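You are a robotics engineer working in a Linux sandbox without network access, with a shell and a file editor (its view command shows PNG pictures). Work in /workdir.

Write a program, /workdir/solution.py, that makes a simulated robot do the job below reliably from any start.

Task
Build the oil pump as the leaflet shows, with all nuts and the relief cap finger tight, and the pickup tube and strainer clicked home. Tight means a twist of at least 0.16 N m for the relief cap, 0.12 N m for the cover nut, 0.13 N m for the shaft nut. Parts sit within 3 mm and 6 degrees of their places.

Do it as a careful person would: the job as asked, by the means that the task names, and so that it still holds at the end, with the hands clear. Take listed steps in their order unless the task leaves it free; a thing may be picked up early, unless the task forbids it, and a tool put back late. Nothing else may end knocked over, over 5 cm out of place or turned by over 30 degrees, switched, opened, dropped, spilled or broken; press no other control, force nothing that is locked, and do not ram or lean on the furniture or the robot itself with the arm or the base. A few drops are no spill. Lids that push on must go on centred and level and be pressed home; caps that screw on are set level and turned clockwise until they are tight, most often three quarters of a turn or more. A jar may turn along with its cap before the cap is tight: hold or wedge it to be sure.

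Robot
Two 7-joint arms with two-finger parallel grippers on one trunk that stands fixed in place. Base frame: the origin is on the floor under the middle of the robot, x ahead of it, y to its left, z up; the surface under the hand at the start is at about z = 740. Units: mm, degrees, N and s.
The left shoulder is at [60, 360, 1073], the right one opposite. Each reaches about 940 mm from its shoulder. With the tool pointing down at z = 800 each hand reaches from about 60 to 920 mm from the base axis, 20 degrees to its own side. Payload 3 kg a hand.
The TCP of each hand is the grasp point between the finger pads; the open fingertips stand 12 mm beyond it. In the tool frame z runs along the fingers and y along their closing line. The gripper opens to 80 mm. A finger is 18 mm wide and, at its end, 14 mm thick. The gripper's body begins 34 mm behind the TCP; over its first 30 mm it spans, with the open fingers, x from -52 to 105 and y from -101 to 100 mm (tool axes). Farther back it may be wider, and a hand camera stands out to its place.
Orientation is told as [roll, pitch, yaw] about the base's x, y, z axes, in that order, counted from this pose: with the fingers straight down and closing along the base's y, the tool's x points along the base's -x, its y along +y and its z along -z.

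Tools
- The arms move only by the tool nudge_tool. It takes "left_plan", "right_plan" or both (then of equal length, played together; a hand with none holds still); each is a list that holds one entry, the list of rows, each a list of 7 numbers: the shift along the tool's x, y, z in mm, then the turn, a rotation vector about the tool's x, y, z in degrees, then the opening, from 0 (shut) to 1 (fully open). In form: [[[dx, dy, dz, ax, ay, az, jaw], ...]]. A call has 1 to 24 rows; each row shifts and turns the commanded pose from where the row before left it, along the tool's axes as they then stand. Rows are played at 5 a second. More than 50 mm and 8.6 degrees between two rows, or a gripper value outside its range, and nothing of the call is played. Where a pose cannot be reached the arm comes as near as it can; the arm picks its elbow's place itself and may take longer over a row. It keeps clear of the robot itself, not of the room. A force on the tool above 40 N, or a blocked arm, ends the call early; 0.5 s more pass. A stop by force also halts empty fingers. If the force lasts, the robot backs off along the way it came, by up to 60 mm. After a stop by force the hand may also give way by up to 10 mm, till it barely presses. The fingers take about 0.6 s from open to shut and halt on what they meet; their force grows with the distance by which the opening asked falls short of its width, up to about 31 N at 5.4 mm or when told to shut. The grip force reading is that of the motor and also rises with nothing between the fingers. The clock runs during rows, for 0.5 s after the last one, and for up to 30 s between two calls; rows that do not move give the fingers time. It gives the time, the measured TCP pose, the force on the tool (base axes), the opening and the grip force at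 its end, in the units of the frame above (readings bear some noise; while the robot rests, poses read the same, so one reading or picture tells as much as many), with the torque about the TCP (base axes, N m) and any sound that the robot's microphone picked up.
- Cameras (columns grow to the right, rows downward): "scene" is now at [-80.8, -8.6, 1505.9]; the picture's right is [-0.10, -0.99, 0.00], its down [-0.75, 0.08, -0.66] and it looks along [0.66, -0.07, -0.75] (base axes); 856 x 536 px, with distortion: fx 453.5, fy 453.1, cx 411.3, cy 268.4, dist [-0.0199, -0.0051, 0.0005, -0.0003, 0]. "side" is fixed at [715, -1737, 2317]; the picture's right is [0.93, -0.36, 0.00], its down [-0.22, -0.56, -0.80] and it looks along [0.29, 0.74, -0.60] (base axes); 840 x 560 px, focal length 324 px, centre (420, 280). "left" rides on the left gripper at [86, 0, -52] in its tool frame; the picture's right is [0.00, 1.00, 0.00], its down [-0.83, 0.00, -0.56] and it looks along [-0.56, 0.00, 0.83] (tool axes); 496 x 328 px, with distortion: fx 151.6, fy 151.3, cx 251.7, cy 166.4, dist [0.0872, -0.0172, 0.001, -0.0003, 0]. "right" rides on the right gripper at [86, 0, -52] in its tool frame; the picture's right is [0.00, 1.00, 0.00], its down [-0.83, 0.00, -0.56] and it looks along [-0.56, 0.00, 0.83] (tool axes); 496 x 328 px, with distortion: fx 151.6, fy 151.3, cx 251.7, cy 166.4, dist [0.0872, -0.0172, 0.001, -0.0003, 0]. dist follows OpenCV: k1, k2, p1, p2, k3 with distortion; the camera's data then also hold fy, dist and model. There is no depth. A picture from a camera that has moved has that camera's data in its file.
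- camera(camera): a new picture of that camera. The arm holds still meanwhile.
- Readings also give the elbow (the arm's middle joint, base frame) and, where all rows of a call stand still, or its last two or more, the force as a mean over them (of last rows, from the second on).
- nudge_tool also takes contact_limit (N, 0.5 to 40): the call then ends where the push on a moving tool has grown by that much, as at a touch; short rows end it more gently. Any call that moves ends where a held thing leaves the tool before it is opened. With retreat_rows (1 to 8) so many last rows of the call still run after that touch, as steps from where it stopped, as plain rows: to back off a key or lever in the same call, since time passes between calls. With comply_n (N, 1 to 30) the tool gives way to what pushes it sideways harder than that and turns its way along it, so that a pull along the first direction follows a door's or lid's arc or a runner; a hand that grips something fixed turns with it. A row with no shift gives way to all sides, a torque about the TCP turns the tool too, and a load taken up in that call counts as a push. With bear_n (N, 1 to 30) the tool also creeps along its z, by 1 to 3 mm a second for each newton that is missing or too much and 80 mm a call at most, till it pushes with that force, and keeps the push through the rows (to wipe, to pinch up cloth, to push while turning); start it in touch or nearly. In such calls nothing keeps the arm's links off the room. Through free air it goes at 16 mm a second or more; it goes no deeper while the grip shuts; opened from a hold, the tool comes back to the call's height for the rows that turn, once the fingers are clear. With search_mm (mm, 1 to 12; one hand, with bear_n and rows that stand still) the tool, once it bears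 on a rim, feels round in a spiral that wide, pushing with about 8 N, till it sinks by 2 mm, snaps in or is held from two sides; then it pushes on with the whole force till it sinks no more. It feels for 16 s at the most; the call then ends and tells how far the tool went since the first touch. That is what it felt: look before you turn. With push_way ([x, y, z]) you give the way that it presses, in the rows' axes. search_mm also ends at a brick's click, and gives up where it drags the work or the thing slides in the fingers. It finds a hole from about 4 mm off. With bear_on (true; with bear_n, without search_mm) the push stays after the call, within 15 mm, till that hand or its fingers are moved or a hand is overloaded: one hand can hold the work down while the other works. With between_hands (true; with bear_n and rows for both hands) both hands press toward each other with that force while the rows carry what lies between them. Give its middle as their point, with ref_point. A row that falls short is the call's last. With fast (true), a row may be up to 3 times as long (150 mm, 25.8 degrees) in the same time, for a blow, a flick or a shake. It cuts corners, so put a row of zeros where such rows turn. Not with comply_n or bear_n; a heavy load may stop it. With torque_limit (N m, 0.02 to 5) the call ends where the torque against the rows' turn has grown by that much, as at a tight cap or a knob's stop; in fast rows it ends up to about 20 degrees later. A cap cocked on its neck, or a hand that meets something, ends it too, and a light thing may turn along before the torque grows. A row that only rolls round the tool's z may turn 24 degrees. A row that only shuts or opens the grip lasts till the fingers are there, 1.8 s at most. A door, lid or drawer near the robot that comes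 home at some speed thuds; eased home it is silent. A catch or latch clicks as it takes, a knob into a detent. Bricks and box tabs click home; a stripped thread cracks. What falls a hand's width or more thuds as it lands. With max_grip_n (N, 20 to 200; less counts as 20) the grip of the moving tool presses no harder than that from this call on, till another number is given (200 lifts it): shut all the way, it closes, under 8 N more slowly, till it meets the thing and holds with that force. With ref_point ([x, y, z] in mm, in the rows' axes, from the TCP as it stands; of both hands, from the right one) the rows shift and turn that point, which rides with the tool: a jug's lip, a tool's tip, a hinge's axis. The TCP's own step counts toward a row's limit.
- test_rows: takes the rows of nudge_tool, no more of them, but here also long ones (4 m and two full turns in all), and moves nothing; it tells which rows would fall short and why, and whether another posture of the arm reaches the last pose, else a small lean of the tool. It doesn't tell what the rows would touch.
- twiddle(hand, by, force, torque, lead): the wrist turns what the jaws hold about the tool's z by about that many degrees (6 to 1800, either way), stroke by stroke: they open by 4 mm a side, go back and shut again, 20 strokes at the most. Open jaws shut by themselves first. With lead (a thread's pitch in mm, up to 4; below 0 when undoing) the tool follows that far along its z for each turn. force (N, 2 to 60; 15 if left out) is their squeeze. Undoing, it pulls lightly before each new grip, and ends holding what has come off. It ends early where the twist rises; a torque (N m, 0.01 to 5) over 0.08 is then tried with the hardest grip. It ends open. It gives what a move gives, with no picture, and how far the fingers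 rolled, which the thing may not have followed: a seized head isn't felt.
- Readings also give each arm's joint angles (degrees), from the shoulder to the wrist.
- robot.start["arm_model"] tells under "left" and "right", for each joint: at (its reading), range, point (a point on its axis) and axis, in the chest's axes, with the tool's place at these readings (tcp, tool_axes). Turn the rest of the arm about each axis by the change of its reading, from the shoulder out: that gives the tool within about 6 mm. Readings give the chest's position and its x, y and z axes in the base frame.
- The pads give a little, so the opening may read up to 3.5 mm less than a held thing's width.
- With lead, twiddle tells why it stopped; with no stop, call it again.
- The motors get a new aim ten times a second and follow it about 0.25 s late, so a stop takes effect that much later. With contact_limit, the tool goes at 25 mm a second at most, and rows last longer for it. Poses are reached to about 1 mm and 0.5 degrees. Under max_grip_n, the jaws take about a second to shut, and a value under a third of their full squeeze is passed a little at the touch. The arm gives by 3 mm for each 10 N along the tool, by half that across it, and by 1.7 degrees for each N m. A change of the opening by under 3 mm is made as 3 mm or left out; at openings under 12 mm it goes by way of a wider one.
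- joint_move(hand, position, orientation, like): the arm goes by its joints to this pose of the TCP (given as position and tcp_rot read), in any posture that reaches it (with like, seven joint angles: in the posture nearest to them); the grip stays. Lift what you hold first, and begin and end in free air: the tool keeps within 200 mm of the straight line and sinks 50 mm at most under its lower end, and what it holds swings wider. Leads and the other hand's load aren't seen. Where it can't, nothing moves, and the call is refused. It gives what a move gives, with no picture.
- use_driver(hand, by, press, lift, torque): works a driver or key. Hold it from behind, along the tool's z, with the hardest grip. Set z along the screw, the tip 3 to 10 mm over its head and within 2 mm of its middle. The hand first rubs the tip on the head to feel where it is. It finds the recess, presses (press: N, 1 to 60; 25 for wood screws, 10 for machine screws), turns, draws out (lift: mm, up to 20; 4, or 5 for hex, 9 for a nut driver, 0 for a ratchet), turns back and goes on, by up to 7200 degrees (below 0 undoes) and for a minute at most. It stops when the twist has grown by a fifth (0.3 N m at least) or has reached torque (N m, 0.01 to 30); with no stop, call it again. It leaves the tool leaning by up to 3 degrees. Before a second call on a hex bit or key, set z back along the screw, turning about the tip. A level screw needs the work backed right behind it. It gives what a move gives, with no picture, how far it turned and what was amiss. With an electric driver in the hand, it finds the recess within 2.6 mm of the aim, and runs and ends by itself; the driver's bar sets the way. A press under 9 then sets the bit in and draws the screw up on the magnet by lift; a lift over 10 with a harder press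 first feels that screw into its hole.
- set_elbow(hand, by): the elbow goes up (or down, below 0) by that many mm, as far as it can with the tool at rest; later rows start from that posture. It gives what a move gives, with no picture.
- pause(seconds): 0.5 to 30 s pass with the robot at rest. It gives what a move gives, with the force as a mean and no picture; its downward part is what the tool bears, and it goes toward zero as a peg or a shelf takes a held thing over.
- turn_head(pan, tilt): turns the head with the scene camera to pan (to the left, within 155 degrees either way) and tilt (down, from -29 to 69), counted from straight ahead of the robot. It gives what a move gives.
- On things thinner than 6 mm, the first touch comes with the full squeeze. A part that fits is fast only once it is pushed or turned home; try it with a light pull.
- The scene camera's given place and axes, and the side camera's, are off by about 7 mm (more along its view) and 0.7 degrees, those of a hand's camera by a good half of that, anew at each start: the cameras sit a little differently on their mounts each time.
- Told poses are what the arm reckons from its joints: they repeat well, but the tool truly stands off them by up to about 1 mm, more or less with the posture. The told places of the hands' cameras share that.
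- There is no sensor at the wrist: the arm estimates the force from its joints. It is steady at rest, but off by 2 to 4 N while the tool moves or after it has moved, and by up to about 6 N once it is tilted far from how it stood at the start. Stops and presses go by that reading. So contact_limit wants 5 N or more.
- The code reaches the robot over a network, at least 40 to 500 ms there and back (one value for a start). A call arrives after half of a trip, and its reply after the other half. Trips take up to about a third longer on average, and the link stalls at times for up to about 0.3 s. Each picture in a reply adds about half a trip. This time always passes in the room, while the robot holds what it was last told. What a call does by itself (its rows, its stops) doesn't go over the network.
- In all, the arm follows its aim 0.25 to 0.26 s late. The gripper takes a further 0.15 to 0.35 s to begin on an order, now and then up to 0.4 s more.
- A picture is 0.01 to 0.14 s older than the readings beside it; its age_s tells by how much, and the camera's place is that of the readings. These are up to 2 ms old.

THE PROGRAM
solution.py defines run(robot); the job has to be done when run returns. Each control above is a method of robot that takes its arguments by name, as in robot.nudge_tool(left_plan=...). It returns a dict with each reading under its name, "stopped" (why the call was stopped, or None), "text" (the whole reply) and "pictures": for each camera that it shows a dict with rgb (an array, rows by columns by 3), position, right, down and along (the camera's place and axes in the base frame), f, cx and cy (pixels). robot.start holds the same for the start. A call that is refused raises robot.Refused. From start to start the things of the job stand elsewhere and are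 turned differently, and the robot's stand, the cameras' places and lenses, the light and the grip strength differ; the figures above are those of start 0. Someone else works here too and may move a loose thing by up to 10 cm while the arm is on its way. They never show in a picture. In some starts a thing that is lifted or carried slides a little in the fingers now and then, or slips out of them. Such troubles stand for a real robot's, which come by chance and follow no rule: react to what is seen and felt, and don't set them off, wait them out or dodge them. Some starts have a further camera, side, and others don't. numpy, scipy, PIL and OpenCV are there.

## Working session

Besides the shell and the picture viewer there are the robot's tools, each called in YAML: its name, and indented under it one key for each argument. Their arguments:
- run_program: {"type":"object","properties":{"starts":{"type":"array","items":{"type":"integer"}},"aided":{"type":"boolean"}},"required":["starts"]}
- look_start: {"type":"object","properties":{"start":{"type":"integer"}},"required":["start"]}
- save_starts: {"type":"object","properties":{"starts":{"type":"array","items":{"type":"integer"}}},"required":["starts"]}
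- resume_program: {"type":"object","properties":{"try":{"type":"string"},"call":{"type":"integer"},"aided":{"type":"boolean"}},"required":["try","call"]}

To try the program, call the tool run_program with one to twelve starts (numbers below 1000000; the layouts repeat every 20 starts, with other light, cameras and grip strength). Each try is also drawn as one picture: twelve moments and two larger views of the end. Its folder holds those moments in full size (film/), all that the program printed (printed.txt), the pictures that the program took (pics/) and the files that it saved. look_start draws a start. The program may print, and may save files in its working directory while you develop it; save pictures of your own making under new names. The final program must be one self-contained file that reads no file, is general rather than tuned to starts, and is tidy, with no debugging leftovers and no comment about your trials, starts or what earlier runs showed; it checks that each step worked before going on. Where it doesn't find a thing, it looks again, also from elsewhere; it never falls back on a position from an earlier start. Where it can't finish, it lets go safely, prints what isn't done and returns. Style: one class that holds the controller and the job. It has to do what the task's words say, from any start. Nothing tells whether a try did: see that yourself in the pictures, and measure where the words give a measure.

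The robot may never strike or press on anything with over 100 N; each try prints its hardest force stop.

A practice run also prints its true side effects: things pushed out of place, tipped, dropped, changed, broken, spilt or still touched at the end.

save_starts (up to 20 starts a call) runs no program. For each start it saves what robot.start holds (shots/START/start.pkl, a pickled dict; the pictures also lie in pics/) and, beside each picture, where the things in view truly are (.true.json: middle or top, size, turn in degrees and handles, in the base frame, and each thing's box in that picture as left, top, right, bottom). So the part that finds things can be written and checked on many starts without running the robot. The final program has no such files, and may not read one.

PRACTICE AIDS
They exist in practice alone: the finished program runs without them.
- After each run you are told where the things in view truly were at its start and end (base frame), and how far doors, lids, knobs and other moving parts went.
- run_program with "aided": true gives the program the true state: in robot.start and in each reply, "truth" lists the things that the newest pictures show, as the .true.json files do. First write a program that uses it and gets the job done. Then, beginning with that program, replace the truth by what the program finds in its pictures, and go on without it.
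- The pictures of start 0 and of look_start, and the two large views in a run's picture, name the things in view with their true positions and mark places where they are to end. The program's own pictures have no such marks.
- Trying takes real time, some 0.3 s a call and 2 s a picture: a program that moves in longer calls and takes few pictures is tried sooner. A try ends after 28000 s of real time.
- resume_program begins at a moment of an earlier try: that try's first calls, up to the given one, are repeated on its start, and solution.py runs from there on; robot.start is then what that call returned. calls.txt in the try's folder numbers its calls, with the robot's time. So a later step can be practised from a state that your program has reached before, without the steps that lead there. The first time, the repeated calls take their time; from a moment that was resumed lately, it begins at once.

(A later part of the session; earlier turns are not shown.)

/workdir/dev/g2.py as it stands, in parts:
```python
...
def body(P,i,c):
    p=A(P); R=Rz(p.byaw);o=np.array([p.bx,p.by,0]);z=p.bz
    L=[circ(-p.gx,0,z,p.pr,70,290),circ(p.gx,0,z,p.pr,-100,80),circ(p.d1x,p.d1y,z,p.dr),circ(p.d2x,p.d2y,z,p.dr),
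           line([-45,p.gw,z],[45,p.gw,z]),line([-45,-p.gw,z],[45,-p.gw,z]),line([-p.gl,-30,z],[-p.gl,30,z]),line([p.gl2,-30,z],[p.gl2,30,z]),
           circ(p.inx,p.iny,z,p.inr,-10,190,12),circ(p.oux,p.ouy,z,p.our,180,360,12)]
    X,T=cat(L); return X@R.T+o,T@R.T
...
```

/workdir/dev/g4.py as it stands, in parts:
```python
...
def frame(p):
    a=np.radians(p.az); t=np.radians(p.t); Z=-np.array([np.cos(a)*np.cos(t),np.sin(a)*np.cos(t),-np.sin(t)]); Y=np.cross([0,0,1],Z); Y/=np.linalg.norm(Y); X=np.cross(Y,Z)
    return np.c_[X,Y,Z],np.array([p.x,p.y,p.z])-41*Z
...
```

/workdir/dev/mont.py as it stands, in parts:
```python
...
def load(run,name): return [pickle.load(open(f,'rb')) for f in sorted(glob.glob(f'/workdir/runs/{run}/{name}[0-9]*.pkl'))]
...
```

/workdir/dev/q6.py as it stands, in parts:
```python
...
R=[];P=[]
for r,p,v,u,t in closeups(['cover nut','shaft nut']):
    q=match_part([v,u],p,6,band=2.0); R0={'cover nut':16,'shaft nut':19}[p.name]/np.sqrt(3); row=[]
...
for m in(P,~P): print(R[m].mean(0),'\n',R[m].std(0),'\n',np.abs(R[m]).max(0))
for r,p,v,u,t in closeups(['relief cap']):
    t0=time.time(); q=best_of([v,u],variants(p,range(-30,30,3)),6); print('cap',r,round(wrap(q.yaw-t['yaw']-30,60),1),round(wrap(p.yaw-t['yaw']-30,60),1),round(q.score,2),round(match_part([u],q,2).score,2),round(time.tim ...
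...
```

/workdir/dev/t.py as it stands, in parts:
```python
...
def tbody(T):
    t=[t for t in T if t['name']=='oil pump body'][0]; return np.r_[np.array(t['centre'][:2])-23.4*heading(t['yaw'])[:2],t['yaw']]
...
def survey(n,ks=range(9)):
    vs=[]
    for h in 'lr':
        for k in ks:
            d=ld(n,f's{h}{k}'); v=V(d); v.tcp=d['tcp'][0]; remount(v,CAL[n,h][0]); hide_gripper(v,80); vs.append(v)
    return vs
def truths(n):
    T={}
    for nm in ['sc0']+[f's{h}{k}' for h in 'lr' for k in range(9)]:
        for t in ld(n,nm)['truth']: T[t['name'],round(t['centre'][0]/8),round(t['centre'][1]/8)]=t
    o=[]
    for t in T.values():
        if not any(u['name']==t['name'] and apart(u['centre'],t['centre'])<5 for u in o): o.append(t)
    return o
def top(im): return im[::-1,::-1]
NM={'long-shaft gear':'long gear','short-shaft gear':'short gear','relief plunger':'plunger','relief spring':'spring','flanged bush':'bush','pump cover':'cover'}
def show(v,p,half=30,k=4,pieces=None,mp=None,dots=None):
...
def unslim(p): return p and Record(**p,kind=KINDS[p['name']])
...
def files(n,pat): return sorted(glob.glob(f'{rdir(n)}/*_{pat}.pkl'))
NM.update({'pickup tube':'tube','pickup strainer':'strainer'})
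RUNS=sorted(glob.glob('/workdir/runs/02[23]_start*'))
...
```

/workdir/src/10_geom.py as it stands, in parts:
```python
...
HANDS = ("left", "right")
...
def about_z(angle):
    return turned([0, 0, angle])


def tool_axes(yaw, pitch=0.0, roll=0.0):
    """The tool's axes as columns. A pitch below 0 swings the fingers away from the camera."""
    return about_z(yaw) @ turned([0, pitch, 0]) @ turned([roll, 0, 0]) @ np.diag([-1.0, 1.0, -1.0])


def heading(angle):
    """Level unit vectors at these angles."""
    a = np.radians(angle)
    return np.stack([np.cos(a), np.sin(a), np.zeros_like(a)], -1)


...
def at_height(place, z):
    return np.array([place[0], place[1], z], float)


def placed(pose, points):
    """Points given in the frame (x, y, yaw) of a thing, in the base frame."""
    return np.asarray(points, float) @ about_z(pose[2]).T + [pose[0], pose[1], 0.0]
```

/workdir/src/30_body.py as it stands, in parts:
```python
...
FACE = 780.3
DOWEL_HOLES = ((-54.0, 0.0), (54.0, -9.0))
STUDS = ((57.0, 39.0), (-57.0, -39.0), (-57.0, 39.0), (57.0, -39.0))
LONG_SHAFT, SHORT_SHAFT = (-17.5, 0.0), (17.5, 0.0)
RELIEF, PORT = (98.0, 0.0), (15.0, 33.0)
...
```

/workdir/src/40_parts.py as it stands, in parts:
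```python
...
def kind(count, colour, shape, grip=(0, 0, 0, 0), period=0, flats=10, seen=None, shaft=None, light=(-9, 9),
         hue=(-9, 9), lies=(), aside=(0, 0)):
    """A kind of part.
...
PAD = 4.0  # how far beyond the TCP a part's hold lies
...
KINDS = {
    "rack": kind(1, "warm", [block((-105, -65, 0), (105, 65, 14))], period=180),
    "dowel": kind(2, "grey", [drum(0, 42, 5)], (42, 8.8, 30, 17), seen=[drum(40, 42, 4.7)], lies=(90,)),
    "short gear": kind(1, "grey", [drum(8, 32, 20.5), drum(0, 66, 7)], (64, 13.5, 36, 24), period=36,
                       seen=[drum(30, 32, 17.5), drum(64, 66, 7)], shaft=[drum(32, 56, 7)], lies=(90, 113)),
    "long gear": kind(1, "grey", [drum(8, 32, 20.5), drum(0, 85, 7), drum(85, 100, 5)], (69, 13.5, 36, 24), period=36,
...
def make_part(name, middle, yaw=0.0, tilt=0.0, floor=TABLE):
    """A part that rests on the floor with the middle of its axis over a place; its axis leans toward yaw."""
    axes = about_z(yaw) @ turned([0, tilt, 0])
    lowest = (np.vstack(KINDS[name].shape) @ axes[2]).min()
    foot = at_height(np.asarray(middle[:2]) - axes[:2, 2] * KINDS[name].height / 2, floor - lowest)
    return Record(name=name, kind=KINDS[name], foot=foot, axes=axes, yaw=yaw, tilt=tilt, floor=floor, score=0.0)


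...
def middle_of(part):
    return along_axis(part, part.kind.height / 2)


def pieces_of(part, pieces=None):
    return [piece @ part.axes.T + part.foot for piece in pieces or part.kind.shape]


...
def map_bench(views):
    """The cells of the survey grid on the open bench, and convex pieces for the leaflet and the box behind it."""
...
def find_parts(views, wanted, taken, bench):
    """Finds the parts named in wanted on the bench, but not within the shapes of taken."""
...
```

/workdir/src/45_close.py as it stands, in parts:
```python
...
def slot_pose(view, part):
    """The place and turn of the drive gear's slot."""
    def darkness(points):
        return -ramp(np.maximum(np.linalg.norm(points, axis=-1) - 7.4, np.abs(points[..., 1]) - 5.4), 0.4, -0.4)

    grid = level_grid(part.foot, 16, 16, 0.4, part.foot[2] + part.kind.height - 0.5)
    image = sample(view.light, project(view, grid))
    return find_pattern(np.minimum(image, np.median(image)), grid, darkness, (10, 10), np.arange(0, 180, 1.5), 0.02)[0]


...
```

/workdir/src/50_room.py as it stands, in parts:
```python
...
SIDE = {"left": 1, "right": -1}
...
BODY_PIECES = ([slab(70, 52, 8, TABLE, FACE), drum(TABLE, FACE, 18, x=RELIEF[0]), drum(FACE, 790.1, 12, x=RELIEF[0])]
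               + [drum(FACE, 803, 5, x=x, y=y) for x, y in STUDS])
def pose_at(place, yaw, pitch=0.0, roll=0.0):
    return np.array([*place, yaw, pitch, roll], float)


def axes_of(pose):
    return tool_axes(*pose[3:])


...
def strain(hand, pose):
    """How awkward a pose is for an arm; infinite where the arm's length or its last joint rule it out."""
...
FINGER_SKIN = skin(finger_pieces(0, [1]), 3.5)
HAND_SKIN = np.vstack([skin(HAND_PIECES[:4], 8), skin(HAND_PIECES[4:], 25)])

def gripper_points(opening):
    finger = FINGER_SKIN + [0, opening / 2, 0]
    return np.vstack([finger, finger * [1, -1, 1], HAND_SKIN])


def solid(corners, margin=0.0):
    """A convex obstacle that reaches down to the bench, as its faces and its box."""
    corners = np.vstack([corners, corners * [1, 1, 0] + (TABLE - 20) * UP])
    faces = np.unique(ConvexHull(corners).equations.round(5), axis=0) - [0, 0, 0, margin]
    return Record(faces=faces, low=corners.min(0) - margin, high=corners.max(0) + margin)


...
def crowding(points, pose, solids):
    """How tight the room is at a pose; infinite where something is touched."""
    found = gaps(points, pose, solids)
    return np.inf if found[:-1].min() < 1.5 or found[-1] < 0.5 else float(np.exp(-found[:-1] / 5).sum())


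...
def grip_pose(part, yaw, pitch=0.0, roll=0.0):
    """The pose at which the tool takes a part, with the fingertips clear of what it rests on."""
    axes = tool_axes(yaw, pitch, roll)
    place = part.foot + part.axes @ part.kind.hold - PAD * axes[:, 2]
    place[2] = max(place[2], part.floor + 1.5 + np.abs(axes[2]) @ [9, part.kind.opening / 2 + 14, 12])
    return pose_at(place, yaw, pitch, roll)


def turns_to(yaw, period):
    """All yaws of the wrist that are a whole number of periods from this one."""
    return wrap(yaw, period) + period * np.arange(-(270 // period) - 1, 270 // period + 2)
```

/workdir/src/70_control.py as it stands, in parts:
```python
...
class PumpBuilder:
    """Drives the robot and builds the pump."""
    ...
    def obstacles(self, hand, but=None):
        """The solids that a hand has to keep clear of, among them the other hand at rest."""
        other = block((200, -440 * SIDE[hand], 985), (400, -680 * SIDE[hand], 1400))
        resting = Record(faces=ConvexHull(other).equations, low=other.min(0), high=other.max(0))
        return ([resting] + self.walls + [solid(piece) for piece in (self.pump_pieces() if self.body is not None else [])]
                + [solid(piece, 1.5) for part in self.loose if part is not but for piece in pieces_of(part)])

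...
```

```bash
cd /workdir; cut -c1-250 runs/011_start0/printed.txt | head -34; echo; cut -c1-250 runs/016_start0/printed.txt | grep -v "^  T" | tail -40
```

```text
   #4 two  r [562.0, -55.9, 813.0] [-0.2, -0.3, 102.7] F[1.1, 0.9, -0.1] M[-0.18, 0.12, 0.02] w27.6 g0.0 j7 -72.6 t378.7 
  NUT [([644.0, -20.0, 772.0], [740.0, 803.0], -2.0, 0), ([562.0, -56.0, 801.0], [796.0, 807.0], -48.0, 0)]
   #6 two  r [561.4, -55.7, 811.4] [-0.2, 0.2, 102.9] F[1.0, 1.2, 0.6] M[-0.14, 0.13, -0.07] w27.3 g0.0 j7 -72.4 t386.0 
  NUT [([644.0, -20.0, 772.0], [740.0, 803.0], -2.0, 0), ([562.0, -56.0, 800.0], [795.0, 806.0], 73.0, 0)]
   #8 two stopped in row 8 (right hand): the torque grew by the amount asked r [561.4, -55.5, 811.1] [0.0, -0.1, -16.1] F[2.4, 0.0, -0.3] M[-0.02, 0.38, 0.12] w27.6 g0.1 j7 31.6 t389.2 
  NUT [([644.0, -20.0, 772.0], [740.0, 803.0], -2.0, 0), ([562.0, -56.0, 800.0], [794.0, 805.0], -48.0, 0)]
   #10 rest  r [561.4, -55.4, 811.0] [0.0, -0.1, -16.1] F[2.4, 0.2, -0.2] M[-0.02, 0.36, 0.13] w27.6 g0.0 j7 31.6 t390.9 
   #11 grip  r [561.4, -55.5, 811.0] [0.0, -0.1, -16.1] F[2.4, 0.2, -0.2] M[-0.03, 0.36, 0.12] w27.6 g0.1 j7 31.6 t391.7 
   #12 open  r [561.4, -55.5, 811.0] [0.0, -0.1, -16.1] F[2.4, 0.3, -0.2] M[-0.04, 0.37, 0.12] w27.6 g0.0 j7 31.6 t393.3 
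  NUT [([644.0, -20.0, 772.0], [740.0, 803.0], -2.0, 0), ([562.0, -56.0, 800.0], [794.0, 805.0], -48.0, 0)]
   #16 grip  r [562.2, -56.0, 810.9] [0.1, 0.0, 99.9] F[2.0, -0.2, 1.2] M[-0.07, 0.09, -0.01] w15.6 g30.8 j7 -69.4 t399.1 
   #17 inc  r [562.1, -56.0, 810.9] [0.1, 0.1, 97.0] F[3.0, -3.1, 0.2] M[0.03, 0.06, 0.03] w15.6 g30.8 j7 -66.8 t400.3 
   #18 inc  r [562.1, -56.0, 810.9] [0.0, -0.2, 93.8] F[0.4, -0.1, 0.2] M[-0.11, 0.0, 0.0] w15.6 g31.2 j7 -64.2 t401.5 
   #19 inc  r [562.1, -56.0, 810.9] [0.0, -0.2, 91.2] F[2.3, 2.0, 0.7] M[-0.26, 0.24, 0.04] w15.6 g31.4 j7 -61.9 t402.7 
   #20 inc  r [562.1, -56.0, 810.9] [0.0, -0.1, 87.8] F[-0.2, -3.1, 1.6] M[-0.01, -0.01, 0.03] w15.6 g31.0 j7 -58.9 t403.9 
   #21 inc  r [562.0, -56.0, 810.9] [0.0, -0.1, 84.8] F[0.0, -0.3, -0.2] M[-0.03, -0.01, -0.01] w15.6 g30.9 j7 -56.2 t405.1 
   #22 inc  r [562.0, -56.0, 810.9] [0.0, -0.2, 82.0] F[-0.2, 0.1, -1.0] M[-0.05, -0.03, -0.03] w15.6 g30.5 j7 -53.8 t406.2 
   #23 inc  r [562.0, -56.0, 810.8] [0.1, -0.1, 78.9] F[0.2, -4.5, 0.7] M[0.16, 0.07, 0.0] w15.6 g31.2 j7 -51.0 t407.4 
   #24 inc  r [562.0, -56.0, 810.8] [0.1, -0.1, 76.1] F[1.5, -1.5, 0.0] M[0.11, 0.15, -0.04] w15.6 g31.0 j7 -48.5 t408.6 
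   #25 inc  r [562.0, -56.0, 810.8] [0.1, -0.2, 72.9] F[0.1, 0.1, 1.3] M[-0.04, -0.03, -0.02] w15.6 g31.1 j7 -45.7 t409.8 
   #26 inc  r [561.9, -56.0, 810.8] [0.1, -0.2, 70.0] F[1.5, -0.6, 0.4] M[0.02, 0.12, -0.05] w15.6 g30.9 j7 -43.1 t411.0 
   #27 inc  r [561.9, -56.0, 810.8] [0.1, -0.1, 66.8] F[1.1, -3.0, 1.6] M[-0.01, 0.15, -0.05] w15.6 g31.0 j7 -41.3 t412.2 
   #28 inc  r [561.9, -56.0, 810.8] [0.0, -0.1, 63.9] F[2.5, -0.8, -1.2] M[-0.01, 0.26, -0.04] w15.6 g31.0 j7 -38.8 t413.4 
   #29 inc  r [561.9, -56.0, 810.8] [0.0, -0.1, 61.2] F[2.4, -1.1, 0.4] M[0.09, 0.26, -0.07] w15.6 g31.2 j7 -36.4 t414.6 
   #30 inc  r [561.8, -55.9, 810.8] [0.0, -0.1, 57.9] F[-0.2, -0.5, 1.4] M[-0.03, -0.01, -0.02] w15.6 g30.8 j7 -33.5 t415.8 
  NUT [([644.0, -20.0, 772.0], [740.0, 803.0], -2.0, 0), ([562.0, -56.0, 800.0], [794.0, 805.0], -91.0, 0)]

   #2 grip  r [602.3, -19.3, 850.2] [0.1, -20.0, 64.3] F[1.5, -0.5, 2.2] M[-0.09, 0.03, 0.08] w33.3 g0.1 j7 -64.1 t677.3 
   #5 touch stopped in row 9 (left hand): touch l [602.9, 24.1, 828.6] [-0.1, -58.0, -90.1] F[1.4, 0.6, 0.4] M[0.0, 0.04, -0.01] w0.0 g24.1 j7 -140.1 t681.2 
   #6 press  l [603.7, 23.6, 829.0] [0.4, -58.0, -90.4] F[-2.1, 9.7, 10.0] M[-0.05, -0.01, -0.02] w0.0 g23.8 j7 -140.3 t682.0 
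   #9 grip  r [602.9, -19.6, 850.3] [-0.4, -20.0, 125.2] F[3.5, -0.5, 1.0] M[-0.08, 0.08, -0.02] w18.5 g31.1 j7 -113.1 t685.7 
   #10 stroke  r [601.4, -19.1, 850.3] [-0.1, -20.1, 105.3] F[-0.7, -1.1, 0.4] M[-0.1, 0.09, 0.3] w18.5 g31.4 j7 -99.3 t686.9 
   #12 stroke  r [601.2, -19.2, 850.4] [-0.1, -19.8, 85.3] F[-2.2, 0.2, 1.6] M[-0.11, 0.07, 0.3] w18.7 g31.1 j7 -82.6 t688.2 
   #14 stroke  r [602.2, -19.3, 850.1] [0.3, -19.9, 65.0] F[-0.7, -2.5, 1.0] M[-0.05, 0.14, 0.25] w18.5 g30.9 j7 -63.7 t689.5 
   #16 grip  r [602.2, -19.1, 850.3] [0.2, -19.9, 65.0] F[2.1, -0.2, 0.6] M[-0.04, 0.1, 0.07] w32.5 g0.1 j7 -63.7 t691.2 
   #18 grip  r [601.8, -18.9, 850.3] [0.4, -19.9, 124.9] F[-0.6, -1.2, -0.7] M[-0.1, 0.03, 0.13] w18.5 g30.8 j7 -112.5 t694.6 
   #19 stroke  r [601.7, -18.8, 850.1] [0.1, -20.3, 105.3] F[-0.8, -0.9, -1.4] M[-0.01, 0.03, 0.36] w18.5 g31.0 j7 -98.6 t695.8 
   #21 stroke  r [601.8, -18.9, 850.1] [0.1, -20.2, 85.1] F[-2.3, -1.8, 0.9] M[0.04, 0.01, 0.38] w18.5 g30.5 j7 -83.3 t697.1 
   #23 stroke stopped in row 3 (left hand): the force on the tool passed its limit at 40 N (the readings are from after the stop) r [602.3, -18.9, 849.9] [0.0, -20.4, 79.1] F[4.3, -2.0, -1.0] M[-0.12, 0.22, 0.1] w18.5 g31.3 j7 -78.0 t698.3 
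   #25 inc  r [602.0, -18.8, 849.6] [0.1, -20.0, 76.3] F[2.4, 2.2, 2.2] M[-0.13, 0.2, 0.02] w18.2 g30.6 j7 -74.8 t699.6 
   #27 inc  r [602.6, -19.0, 849.6] [0.2, -20.0, 73.1] F[2.3, 2.5, 0.4] M[-0.05, 0.22, 0.0] w18.2 g31.1 j7 -71.8 t701.0 
   #29 inc  r [602.6, -19.0, 849.8] [0.3, -20.1, 69.9] F[1.5, 0.8, -1.5] M[-0.13, 0.1, 0.03] w18.2 g30.5 j7 -69.0 t703.0 
   #31 inc  r [602.4, -19.0, 850.1] [0.1, -19.8, 67.3] F[3.6, 2.8, -3.2] M[-0.15, 0.14, 0.13] w18.2 g31.2 j7 -65.8 t704.4 
   #33 inc  r [602.6, -19.1, 850.1] [0.2, -19.9, 64.2] F[2.8, 1.9, -2.6] M[-0.11, 0.21, 0.08] w18.2 g30.8 j7 -62.8 t705.7 
   #35 inc  r [602.6, -19.1, 850.1] [0.1, -20.0, 61.2] F[3.9, 2.7, 0.1] M[-0.21, 0.27, 0.14] w18.2 g31.6 j7 -59.6 t707.0 
   #36 L  l [606.4, 24.2, 827.3] [0.2, -57.9, -90.1] F[1.0, -1.4, -1.2] M[0.05, -0.07, -0.04] w0.0 g0.1 j7 -140.0 t707.0 
   #37 grip  r [603.2, -19.0, 850.5] [0.1, -20.0, 61.2] F[0.8, -0.9, 1.1] M[-0.06, 0.05, 0.09] w33.3 g0.1 j7 -59.5 t709.1 
```

```bash
cd /workdir; cat > src/60_plan.py <<'E'

# --------------------------------------------------------------------------- where the parts go

def seat(name, place, foot, entry, top=None, period=10, sweeps=(0,), drop=0.0, thread=0.0, twist=0.0, clicks=False):
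    """A part's place in the body's frame.

    foot, entry, top: the heights of its foot when it is home, where the fit begins and over all that it must pass.
    period: the turn between two ways to put it in. sweeps: the clockwise turns for which the hand wants room.
    drop: how far it sinks by itself. thread: how far it is screwed down, to a twist (N m).
    """
    pieces = [piece + [*place, foot] for piece in KINDS[name].shape]
    return Record(name=name, place=place, foot=foot, entry=entry, top=top or entry, period=period, sweeps=sweeps,
                  drop=drop, thread=thread, twist=twist, clicks=clicks, pieces=pieces)


PITCH = 1.5
SCREWED = {"period": 5, "sweeps": (240, 180, 120, 60)}
SEATS = [
    *(seat("dowel", place, 754, FACE) for place in DOWEL_HOLES),
    seat("short gear", SHORT_SHAFT, 745, 772.3, FACE),
    seat("long gear", LONG_SHAFT, 745, 772.3, FACE, period=36, sweeps=(36,)),
    seat("plunger", RELIEF, 744, 790.1, drop=30),
    seat("spring", RELIEF, 770, 790.1),
    seat("relief cap", RELIEF, 781, 790.1, 806, thread=6.0, twist=0.16, **SCREWED),
    seat("cover", (0, 0), 780.5, 803, 845, period=360),
    seat("bush", LONG_SHAFT, 786, 830, 845),
    seat("bush", SHORT_SHAFT, 786, 811),
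    *(seat("cover nut", place, 790.4, 803, thread=8.6, twist=0.12, **SCREWED) for place in STUDS),
    seat("drive gear", LONG_SHAFT, 812, 845, sweeps=(200,)),
    seat("shaft nut", LONG_SHAFT, 831.6, 845, thread=9.4, twist=0.13, **SCREWED),
    seat("tube", PORT, 791, 808, 822, clicks=True),
    seat("strainer", PORT, 863, 873, clicks=True),
]


def top_of(part):
    return np.vstack(pieces_of(part))[:, 2].max()


def grips(part):
    """The poses at which a part can be taken, each with a cost for its lean."""
    if part.tilt % 180:
        return [(0.0, grip_pose(part, yaw, pitch)) for yaw in turns_to(part.yaw, 180) for pitch in range(-30, 56, 5)]
    leans = itertools.product((0, -8, 8, -16, 16, -26, 26), (0, -5, 5))
    return [(0.3 * abs(pitch) + 1.5 * abs(roll), grip_pose(part, yaw, pitch, roll))
            for pitch, roll in leans for yaw in turns_to(part.yaw, part.kind.flats)]


def in_hand(part, pose):
    """A part in the frame of a tool that has taken it at a pose; the pads set it upright and midway between them."""
    axes = tool_axes(*pose[3:5])
    hold = axes_of(pose).T @ (part.foot + part.axes @ part.kind.hold - pose[:3]) * [1, 0, 1]
    return Record(**{**vars(part), "foot": hold - axes.T @ part.axes @ part.kind.hold, "axes": axes.T @ part.axes})


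def put_pose(held, goal):
    """The tool's pose that brings a held part to a goal."""
    axes = goal.axes @ held.axes.T
    roll, pitch, yaw = Rotation.from_matrix(axes @ tool_axes(0)).as_euler("xyz", degrees=True)
    return pose_at(goal.foot - axes @ held.foot, yaw, pitch, roll)


def swivel(pose, pivot, yaw):
    """A pose turned to another yaw about the upright through a pivot."""
    return pose_at(pivot + about_z(yaw - pose[3]) @ (pose[:3] - pivot), yaw, *pose[4:])


def best_put(hand, held, goal, solids, known):
    """The cost, the pose and the sweep of the best way to bring a held part to a goal; known caches the crowding."""
    first, best = put_pose(held, goal), (np.inf, None, 0)
    if goal.upright and np.abs(first[4:]).max() > 1:
        return best
    points = np.vstack([gripper_points(held.kind.release), finger_points(held.kind.width)])
    poses, costs = [swivel(first, middle_of(goal), yaw) for yaw in turns_to(first[3], goal.period)], []
    for pose in poses:
        cost, key = strain(hand, pose), tuple(np.rint(pose))
        if cost < np.inf and key not in known:
            known[key] = crowding(points, pose, solids)
        costs.append(cost + known.get(key, 0.0) + (abs(pose[4]) / 40) ** 2)
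    for sweep in goal.sweeps:
        count = sweep // goal.period
        for last in range(count, len(poses)):
            cost = max(costs[last - count:last + 1]) + 120 / (sweep or np.inf)
            best = min(best, (cost, poses[last], sweep), key=lambda way: way[0])
    return best


def plan_move(hands, part, goal, solids):
    """The best way for a hand to take a part and bring it to a goal, or None. solids gives each hand's obstacles."""
    picks = [(lean + strain(hand, pose), hand, pose) for lean, pose in grips(part) for hand in hands]
    points, own = gripper_points(part.kind.opening), [solid(piece, -3) for piece in pieces_of(part)]
    best, known = Record(cost=np.inf), {}
    for cost, hand, pick in sorted(picks, key=lambda pick: pick[0]):
        if cost >= best.cost:
            break
        cost += crowding(points, pick, solids[hand])
        if cost < best.cost and crowding(HAND_SKIN, pick, own) < np.inf:
            more, put, sweep = best_put(hand, in_hand(part, pick), goal, solids[hand], known)
            cost += more + (0 if put is None else abs(put[3] - pick[3]) / 600)
            if cost < best.cost:
                best = Record(cost=cost, hand=hand, pick=pick, put=put, sweep=sweep, goal=goal)
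    return best if best.cost < np.inf else None


def bracing_poses(holder, shaft, turn):
    """The pose at which one hand's shut fingertips bear on the drive gear's rim, and the other's over the shaft nut.

    The hands lean apart, so that their wrists have room.
    """
    yaw = (turn - 90) * SIDE[holder]
    axes = tool_axes(yaw, -58)
    brace = pose_at(at_height(shaft, 822) - 33 * heading(yaw) - 12 * axes[:, 2], yaw, -58)
    return brace, pose_at(at_height(shaft, 850), (95 + turn) * SIDE[holder] + 30, -20)
E
python - <<'E'
import re
p='/workdir/src/50_room.py'; s=open(p).read()
s=s.replace('''def gripper_points(opening):
    finger = FINGER_SKIN + [0, opening / 2, 0]
    return np.vstack([finger, finger * [1, -1, 1], HAND_SKIN])
''','''def finger_points(opening):
    finger = FINGER_SKIN + [0, opening / 2, 0]
    return np.vstack([finger, finger * [1, -1, 1]])


def gripper_points(opening):
    return np.vstack([finger_points(opening), HAND_SKIN])
''')
s=s.replace('''    place[2] = max(place[2], part.floor + 1.5 + np.abs(axes[2]) @ [9, part.kind.opening / 2 + 14, 12])
    return pose_at(place, yaw, pitch, roll)''','''    tips = part.floor + 1.5 if part.tilt else part.foot[2] + part.kind.hold[2] + PAD - 12
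    place[2] = max(place[2], tips + np.abs(axes[2]) @ [9, part.kind.opening / 2 + 14, 12])
    return pose_at(place, yaw, pitch, roll)''')
open(p,'w').write(s)
E
cat > dev/r2.py <<'E'
exec(open('/workdir/dev/t.py').read())
# survey offline for all layouts, cache
import sys
out={}
for n in range(20+int(sys.argv[1]),40,2):
    vs=survey(n); bench,walls=map_bench(vs); T=truths(n); body=tbody(T)
    wanted=[name for name,s in KINDS.items() for _ in range(s.count)]
    P=find_parts(vs,wanted,[[placed(body,p) for p in BODY_PIECES]],bench)
    out[n-20]=dict(body=body,bench=bench,walls=walls,loose=[{k:v for k,v in vars(p).items() if k!='kind'} for p in P])
    print(n-20,len(P),len(walls),[(p.name,p.tilt,round(p.score,2)) for p in P if p.score<.5],flush=True)
pickle.dump(out,open(f'/workdir/dev/lay{sys.argv[1]}.pkl','wb'))
E
(OMP_NUM_THREADS=1 python dev/r2.py 0 > /tmp/a0 2>&1 & OMP_NUM_THREADS=1 python dev/r2.py 1 > /tmp/a1 2>&1; wait); cat /tmp/a0 /tmp/a1
```

```text
0 19 2 []
2 19 2 []
4 19 2 []
6 19 2 []
8 19 2 []
10 19 2 []
12 19 2 []
14 19 2 [('rack', 0, 0.49)]
16 19 2 []
18 19 2 [('long gear', 90, 0.34)]
1 19 2 []
3 19 2 []
5 19 2 []
7 19 2 [('rack', 0, 0.49), ('tube', 77.1, 0.32)]
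9 19 2 [('rack', 0, 0.48)]
11 19 2 [('short gear', 0, 0.48), ('tube', 77.1, 0.43)]
13 19 2 [('short gear', 90, 0.27)]
15 19 2 [('rack', 0, 0.46)]
17 19 2 []
19 18 2 [('short gear', 113, 0.26)]
```

```bash
cd /workdir; cat > dev/lay.py <<'E'
exec(open('/workdir/dev/t.py').read())
LAY={**pickle.load(open('/workdir/dev/lay0.pkl','rb')),**pickle.load(open('/workdir/dev/lay1.pkl','rb'))}
def job(n):
    L=LAY[n]; j=PumpBuilder(Record(start={})); j.body=L['body']; j.bench=L['bench']; j.loose=[unslim(p) for p in L['loose']]
    j.walls=[solid(L['walls'][0],6)]+[solid(b,15) for b in L['walls'][1:]]
    T=truths(n+20)
    for nm in('short gear','long gear'):
        t=[t for t in T if NM.get(t['name'])==nm][0]
        if t['tilt']<5: j.loose=[p for p in j.loose if p.name!=nm]+[make_part(nm,t['centre'],t['yaw'])]
    return j
E
cat > dev/r3.py <<'E'
exec(open('/workdir/dev/lay.py').read())
for n in range(int(sys.argv[1]),20,2):
    j=job(n); o=[]; t0=time.time()
    for s in SEATS:
        c=[p for p in j.loose if p.name==s.name]
        if not c: o.append(f'{s.name} MISSING'); j.fitted.append(s); continue
        part=c[0]
        goal=Record(**vars(make_part(s.name,placed(j.body,[*s.place,0]),j.body[2],0,s.foot+s.drop)),period=s.period,sweeps=s.sweeps,upright=s.thread>0)
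        pl=plan_move(HANDS,part,goal,{h:j.obstacles(h,part) for h in HANDS})
        if pl is None: o.append(f'{s.name} NONE {middle_of(part)[:2].round()} t{part.tilt} y{part.yaw:.0f}')
        elif pl.cost>4.5 or np.abs(pl.pick[4:]).max()>0: o.append(f'{s.name} {pl.hand[0]} c{pl.cost:.1f} {pl.pick.round().astype(int).tolist()}->{pl.put[3:].round().astype(int).tolist()} s{pl.sweep}')
        elif s.thread: o.append(f'{pl.hand[0]}{pl.sweep}')
        j.loose=[p for p in j.loose if p is not part]; j.fitted.append(s)
    print(n,round(time.time()-t0),' | '.join(o),flush=True)
E
(OMP_NUM_THREADS=1 python dev/r3.py 0 > /tmp/a0 2>&1 & OMP_NUM_THREADS=1 python dev/r3.py 1 > /tmp/a1 2>&1; wait); cat /tmp/a0 /tmp/a1 | sort -n
```

```text
0 8 l240 | l60 | r60 | r60 | r60 | r240 | tube r c3.1 [445, -36, 771, 83, 25, 0]->[77, -52, 0] s0
1 9 short gear NONE [672.  63.] t113 y-8 | r240 | r60 | r60 | r60 | r60 | r240 | tube r c1.0 [708, 16, 769, 132, 55, 0]->[62, -22, 0] s0
2 9 r240 | cover NONE [ 594. -380.] t0 y37 | l60 | cover nut r c5.8 [284, -528, 756, 60, 0, 0]->[193, 0, 0] s120 | cover nut l c5.0 [434, -44, 756, -180, 0, 0]->[-122, 0, 0] s60 | cover nut r c5.9 [340, -390, 756, 60, 0, 0]->[53, 0, 0] s60 | r240 | tube l c0.8 [383, -47, 770, -27, 50, 0]->[-62, -27, 0] s0
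3 8 r240 | r60 | r60 | r60 | r60 | r240 | tube l c2.2 [791, 353, 770, 72, 45, 0]->[-99, -32, 0] s0
4 8 l240 | r60 | r120 | r120 | r60 | r240 | tube l c0.8 [575, 383, 769, -180, 55, 0]->[-61, -22, 0] s0
5 8 r240 | r60 | r60 | r60 | r60 | r240 | tube l c1.6 [843, 307, 769, 110, 55, 0]->[-90, -22, 0] s0
6 8 relief cap l c10.9 [855, 294, 766, -74, 0, 5]->[6, 0, 0] s240 | r60 | r120 | l120 | r60 | shaft nut l c11.1 [521, -74, 760, 0, 0, -5]->[41, 0, 0] s240 | tube NONE [784.  42.] t77.1 y248
7 9 l240 | r60 | r120 | r120 | r60 | r240 | tube r c0.5 [508, 142, 769, 177, 55, 0]->[100, -22, 0] s0
8 8 l240 | l60 | cover nut l c4.6 [306, -104, 756, 0, 0, 0]->[-88, 0, 0] s60 | r60 | r60 | r240 | tube r c4.0 [660, -121, 771, -18, 10, 0]->[197, -67, 0] s0
9 8 plunger l c7.0 [854, 304, 773, -50, -16, 0]->[-114, -16, 0] s0 | l240 | r60 | r60 | r60 | r60 | r240 | tube r c1.3 [609, 86, 769, -45, 55, 0]->[66, -22, 0] s0
10 8 r240 | cover r c6.2 [649, -478, 767, 185, -16, 0]->[52, -16, 0] s0 | r60 | r120 | cover nut r c4.5 [520, -176, 756, 0, 0, 0]->[22, 0, 0] s60 | r60 | r240 | tube NONE [884. 164.] t77.1 y23
11 8 spring l c6.5 [768, 151, 780, -40, -16, 0]->[-38, -16, 0] s0 | r240 | cover nut NONE [ 642. -245.] t0 y0 | r60 | r120 | r60 | r240 | tube l c4.2 [733, 67, 771, 8, 15, 0]->[12, -62, 0] s0
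12 9 r240 | cover r c8.9 [650, -242, 770, -89, 0, -5]->[90, 0, 0] s0 | r60 | r120 | r120 | r60 | r240 | tube l c1.2 [636, 271, 770, 15, 50, 0]->[-70, -27, 0] s0
13 8 l240 | cover NONE [ 744. -194.] t0 y57 | r60 | l120 | cover nut l c13.2 [708, -38, 759, -180, 0, -5]->[-120, 0, 0] s60 | r60 | r240 | tube l c0.7 [612, 499, 769, 85, 55, 0]->[-70, -22, 0] s0
14 7 r240 | r60 | r120 | r120 | r60 | shaft nut NONE [ 525. -188.] t0 y0 | tube l c5.4 [767, 83, 771, -155, 25, 0]->[-137, 78, 180] s0
15 8 r240 | r60 | l120 | r120 | r60 | r240 | tube l c2.7 [416, 171, 771, -170, -20, 0]->[-177, 57, 0] s0
16 8 dowel l c6.6 [641, 285, 788, -60, -16, 0]->[-18, -16, 0] s0 | r240 | bush l c5.4 [806, 238, 771, -20, -8, 0]->[-68, -8, 0] s0 | r60 | r60 | cover nut r c4.6 [589, -84, 756, 0, 0, 0]->[107, 0, 0] s120 | r60 | r240 | tube r c0.4 [465, 165, 769, 165, 55, 0]->[112, -22, 0] s0
17 8 short gear l c3.5 [855, 188, 805, -43, -8, 0]->[-109, -8, 0] s0 | spring r c3.8 [801, -42, 779, 40, -8, 0]->[101, -8, 0] s0 | l240 | r60 | r120 | r120 | r60 | r240 | tube l c1.4 [765, 34, 769, -120, 55, 0]->[-79, -22, 0] s0
18 6 long gear l c7.1 [783, 100, 810, -10, -8, 0]->[-7, -8, 0] s36 | r240 | bush l c5.9 [795, 26, 771, 0, -8, 0]->[-9, -8, 0] s0 | bush l c15.9 [849, 214, 775, -40, -16, 5]->[-19, -16, 0] s0 | r60 | r60 | r60 | r60 | r240 | tube r c6.9 [653, -57, 771, -12, 0, 0]->[121, 77, 0] s0
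19 8 dowel l c6.6 [679, 241, 788, -120, 16, 0]->[-182, 16, 0] s0 | short gear l c3.9 [821, 88, 805, -34, -8, 0]->[-72, -8, 0] s0 | l240 | bush l c4.9 [843, 337, 770, 30, 0, 0]->[58, 0, 0] s0 | r60 | cover nut r c5.3 [560, -90, 756, 0, 0, 0]->[188, 0, 0] s60 | r120 | cover nut MISSING | r240 | tube r c3.9 [598, -155, 771, -8, 5, 0]->[-2, -72, 0] s0
```

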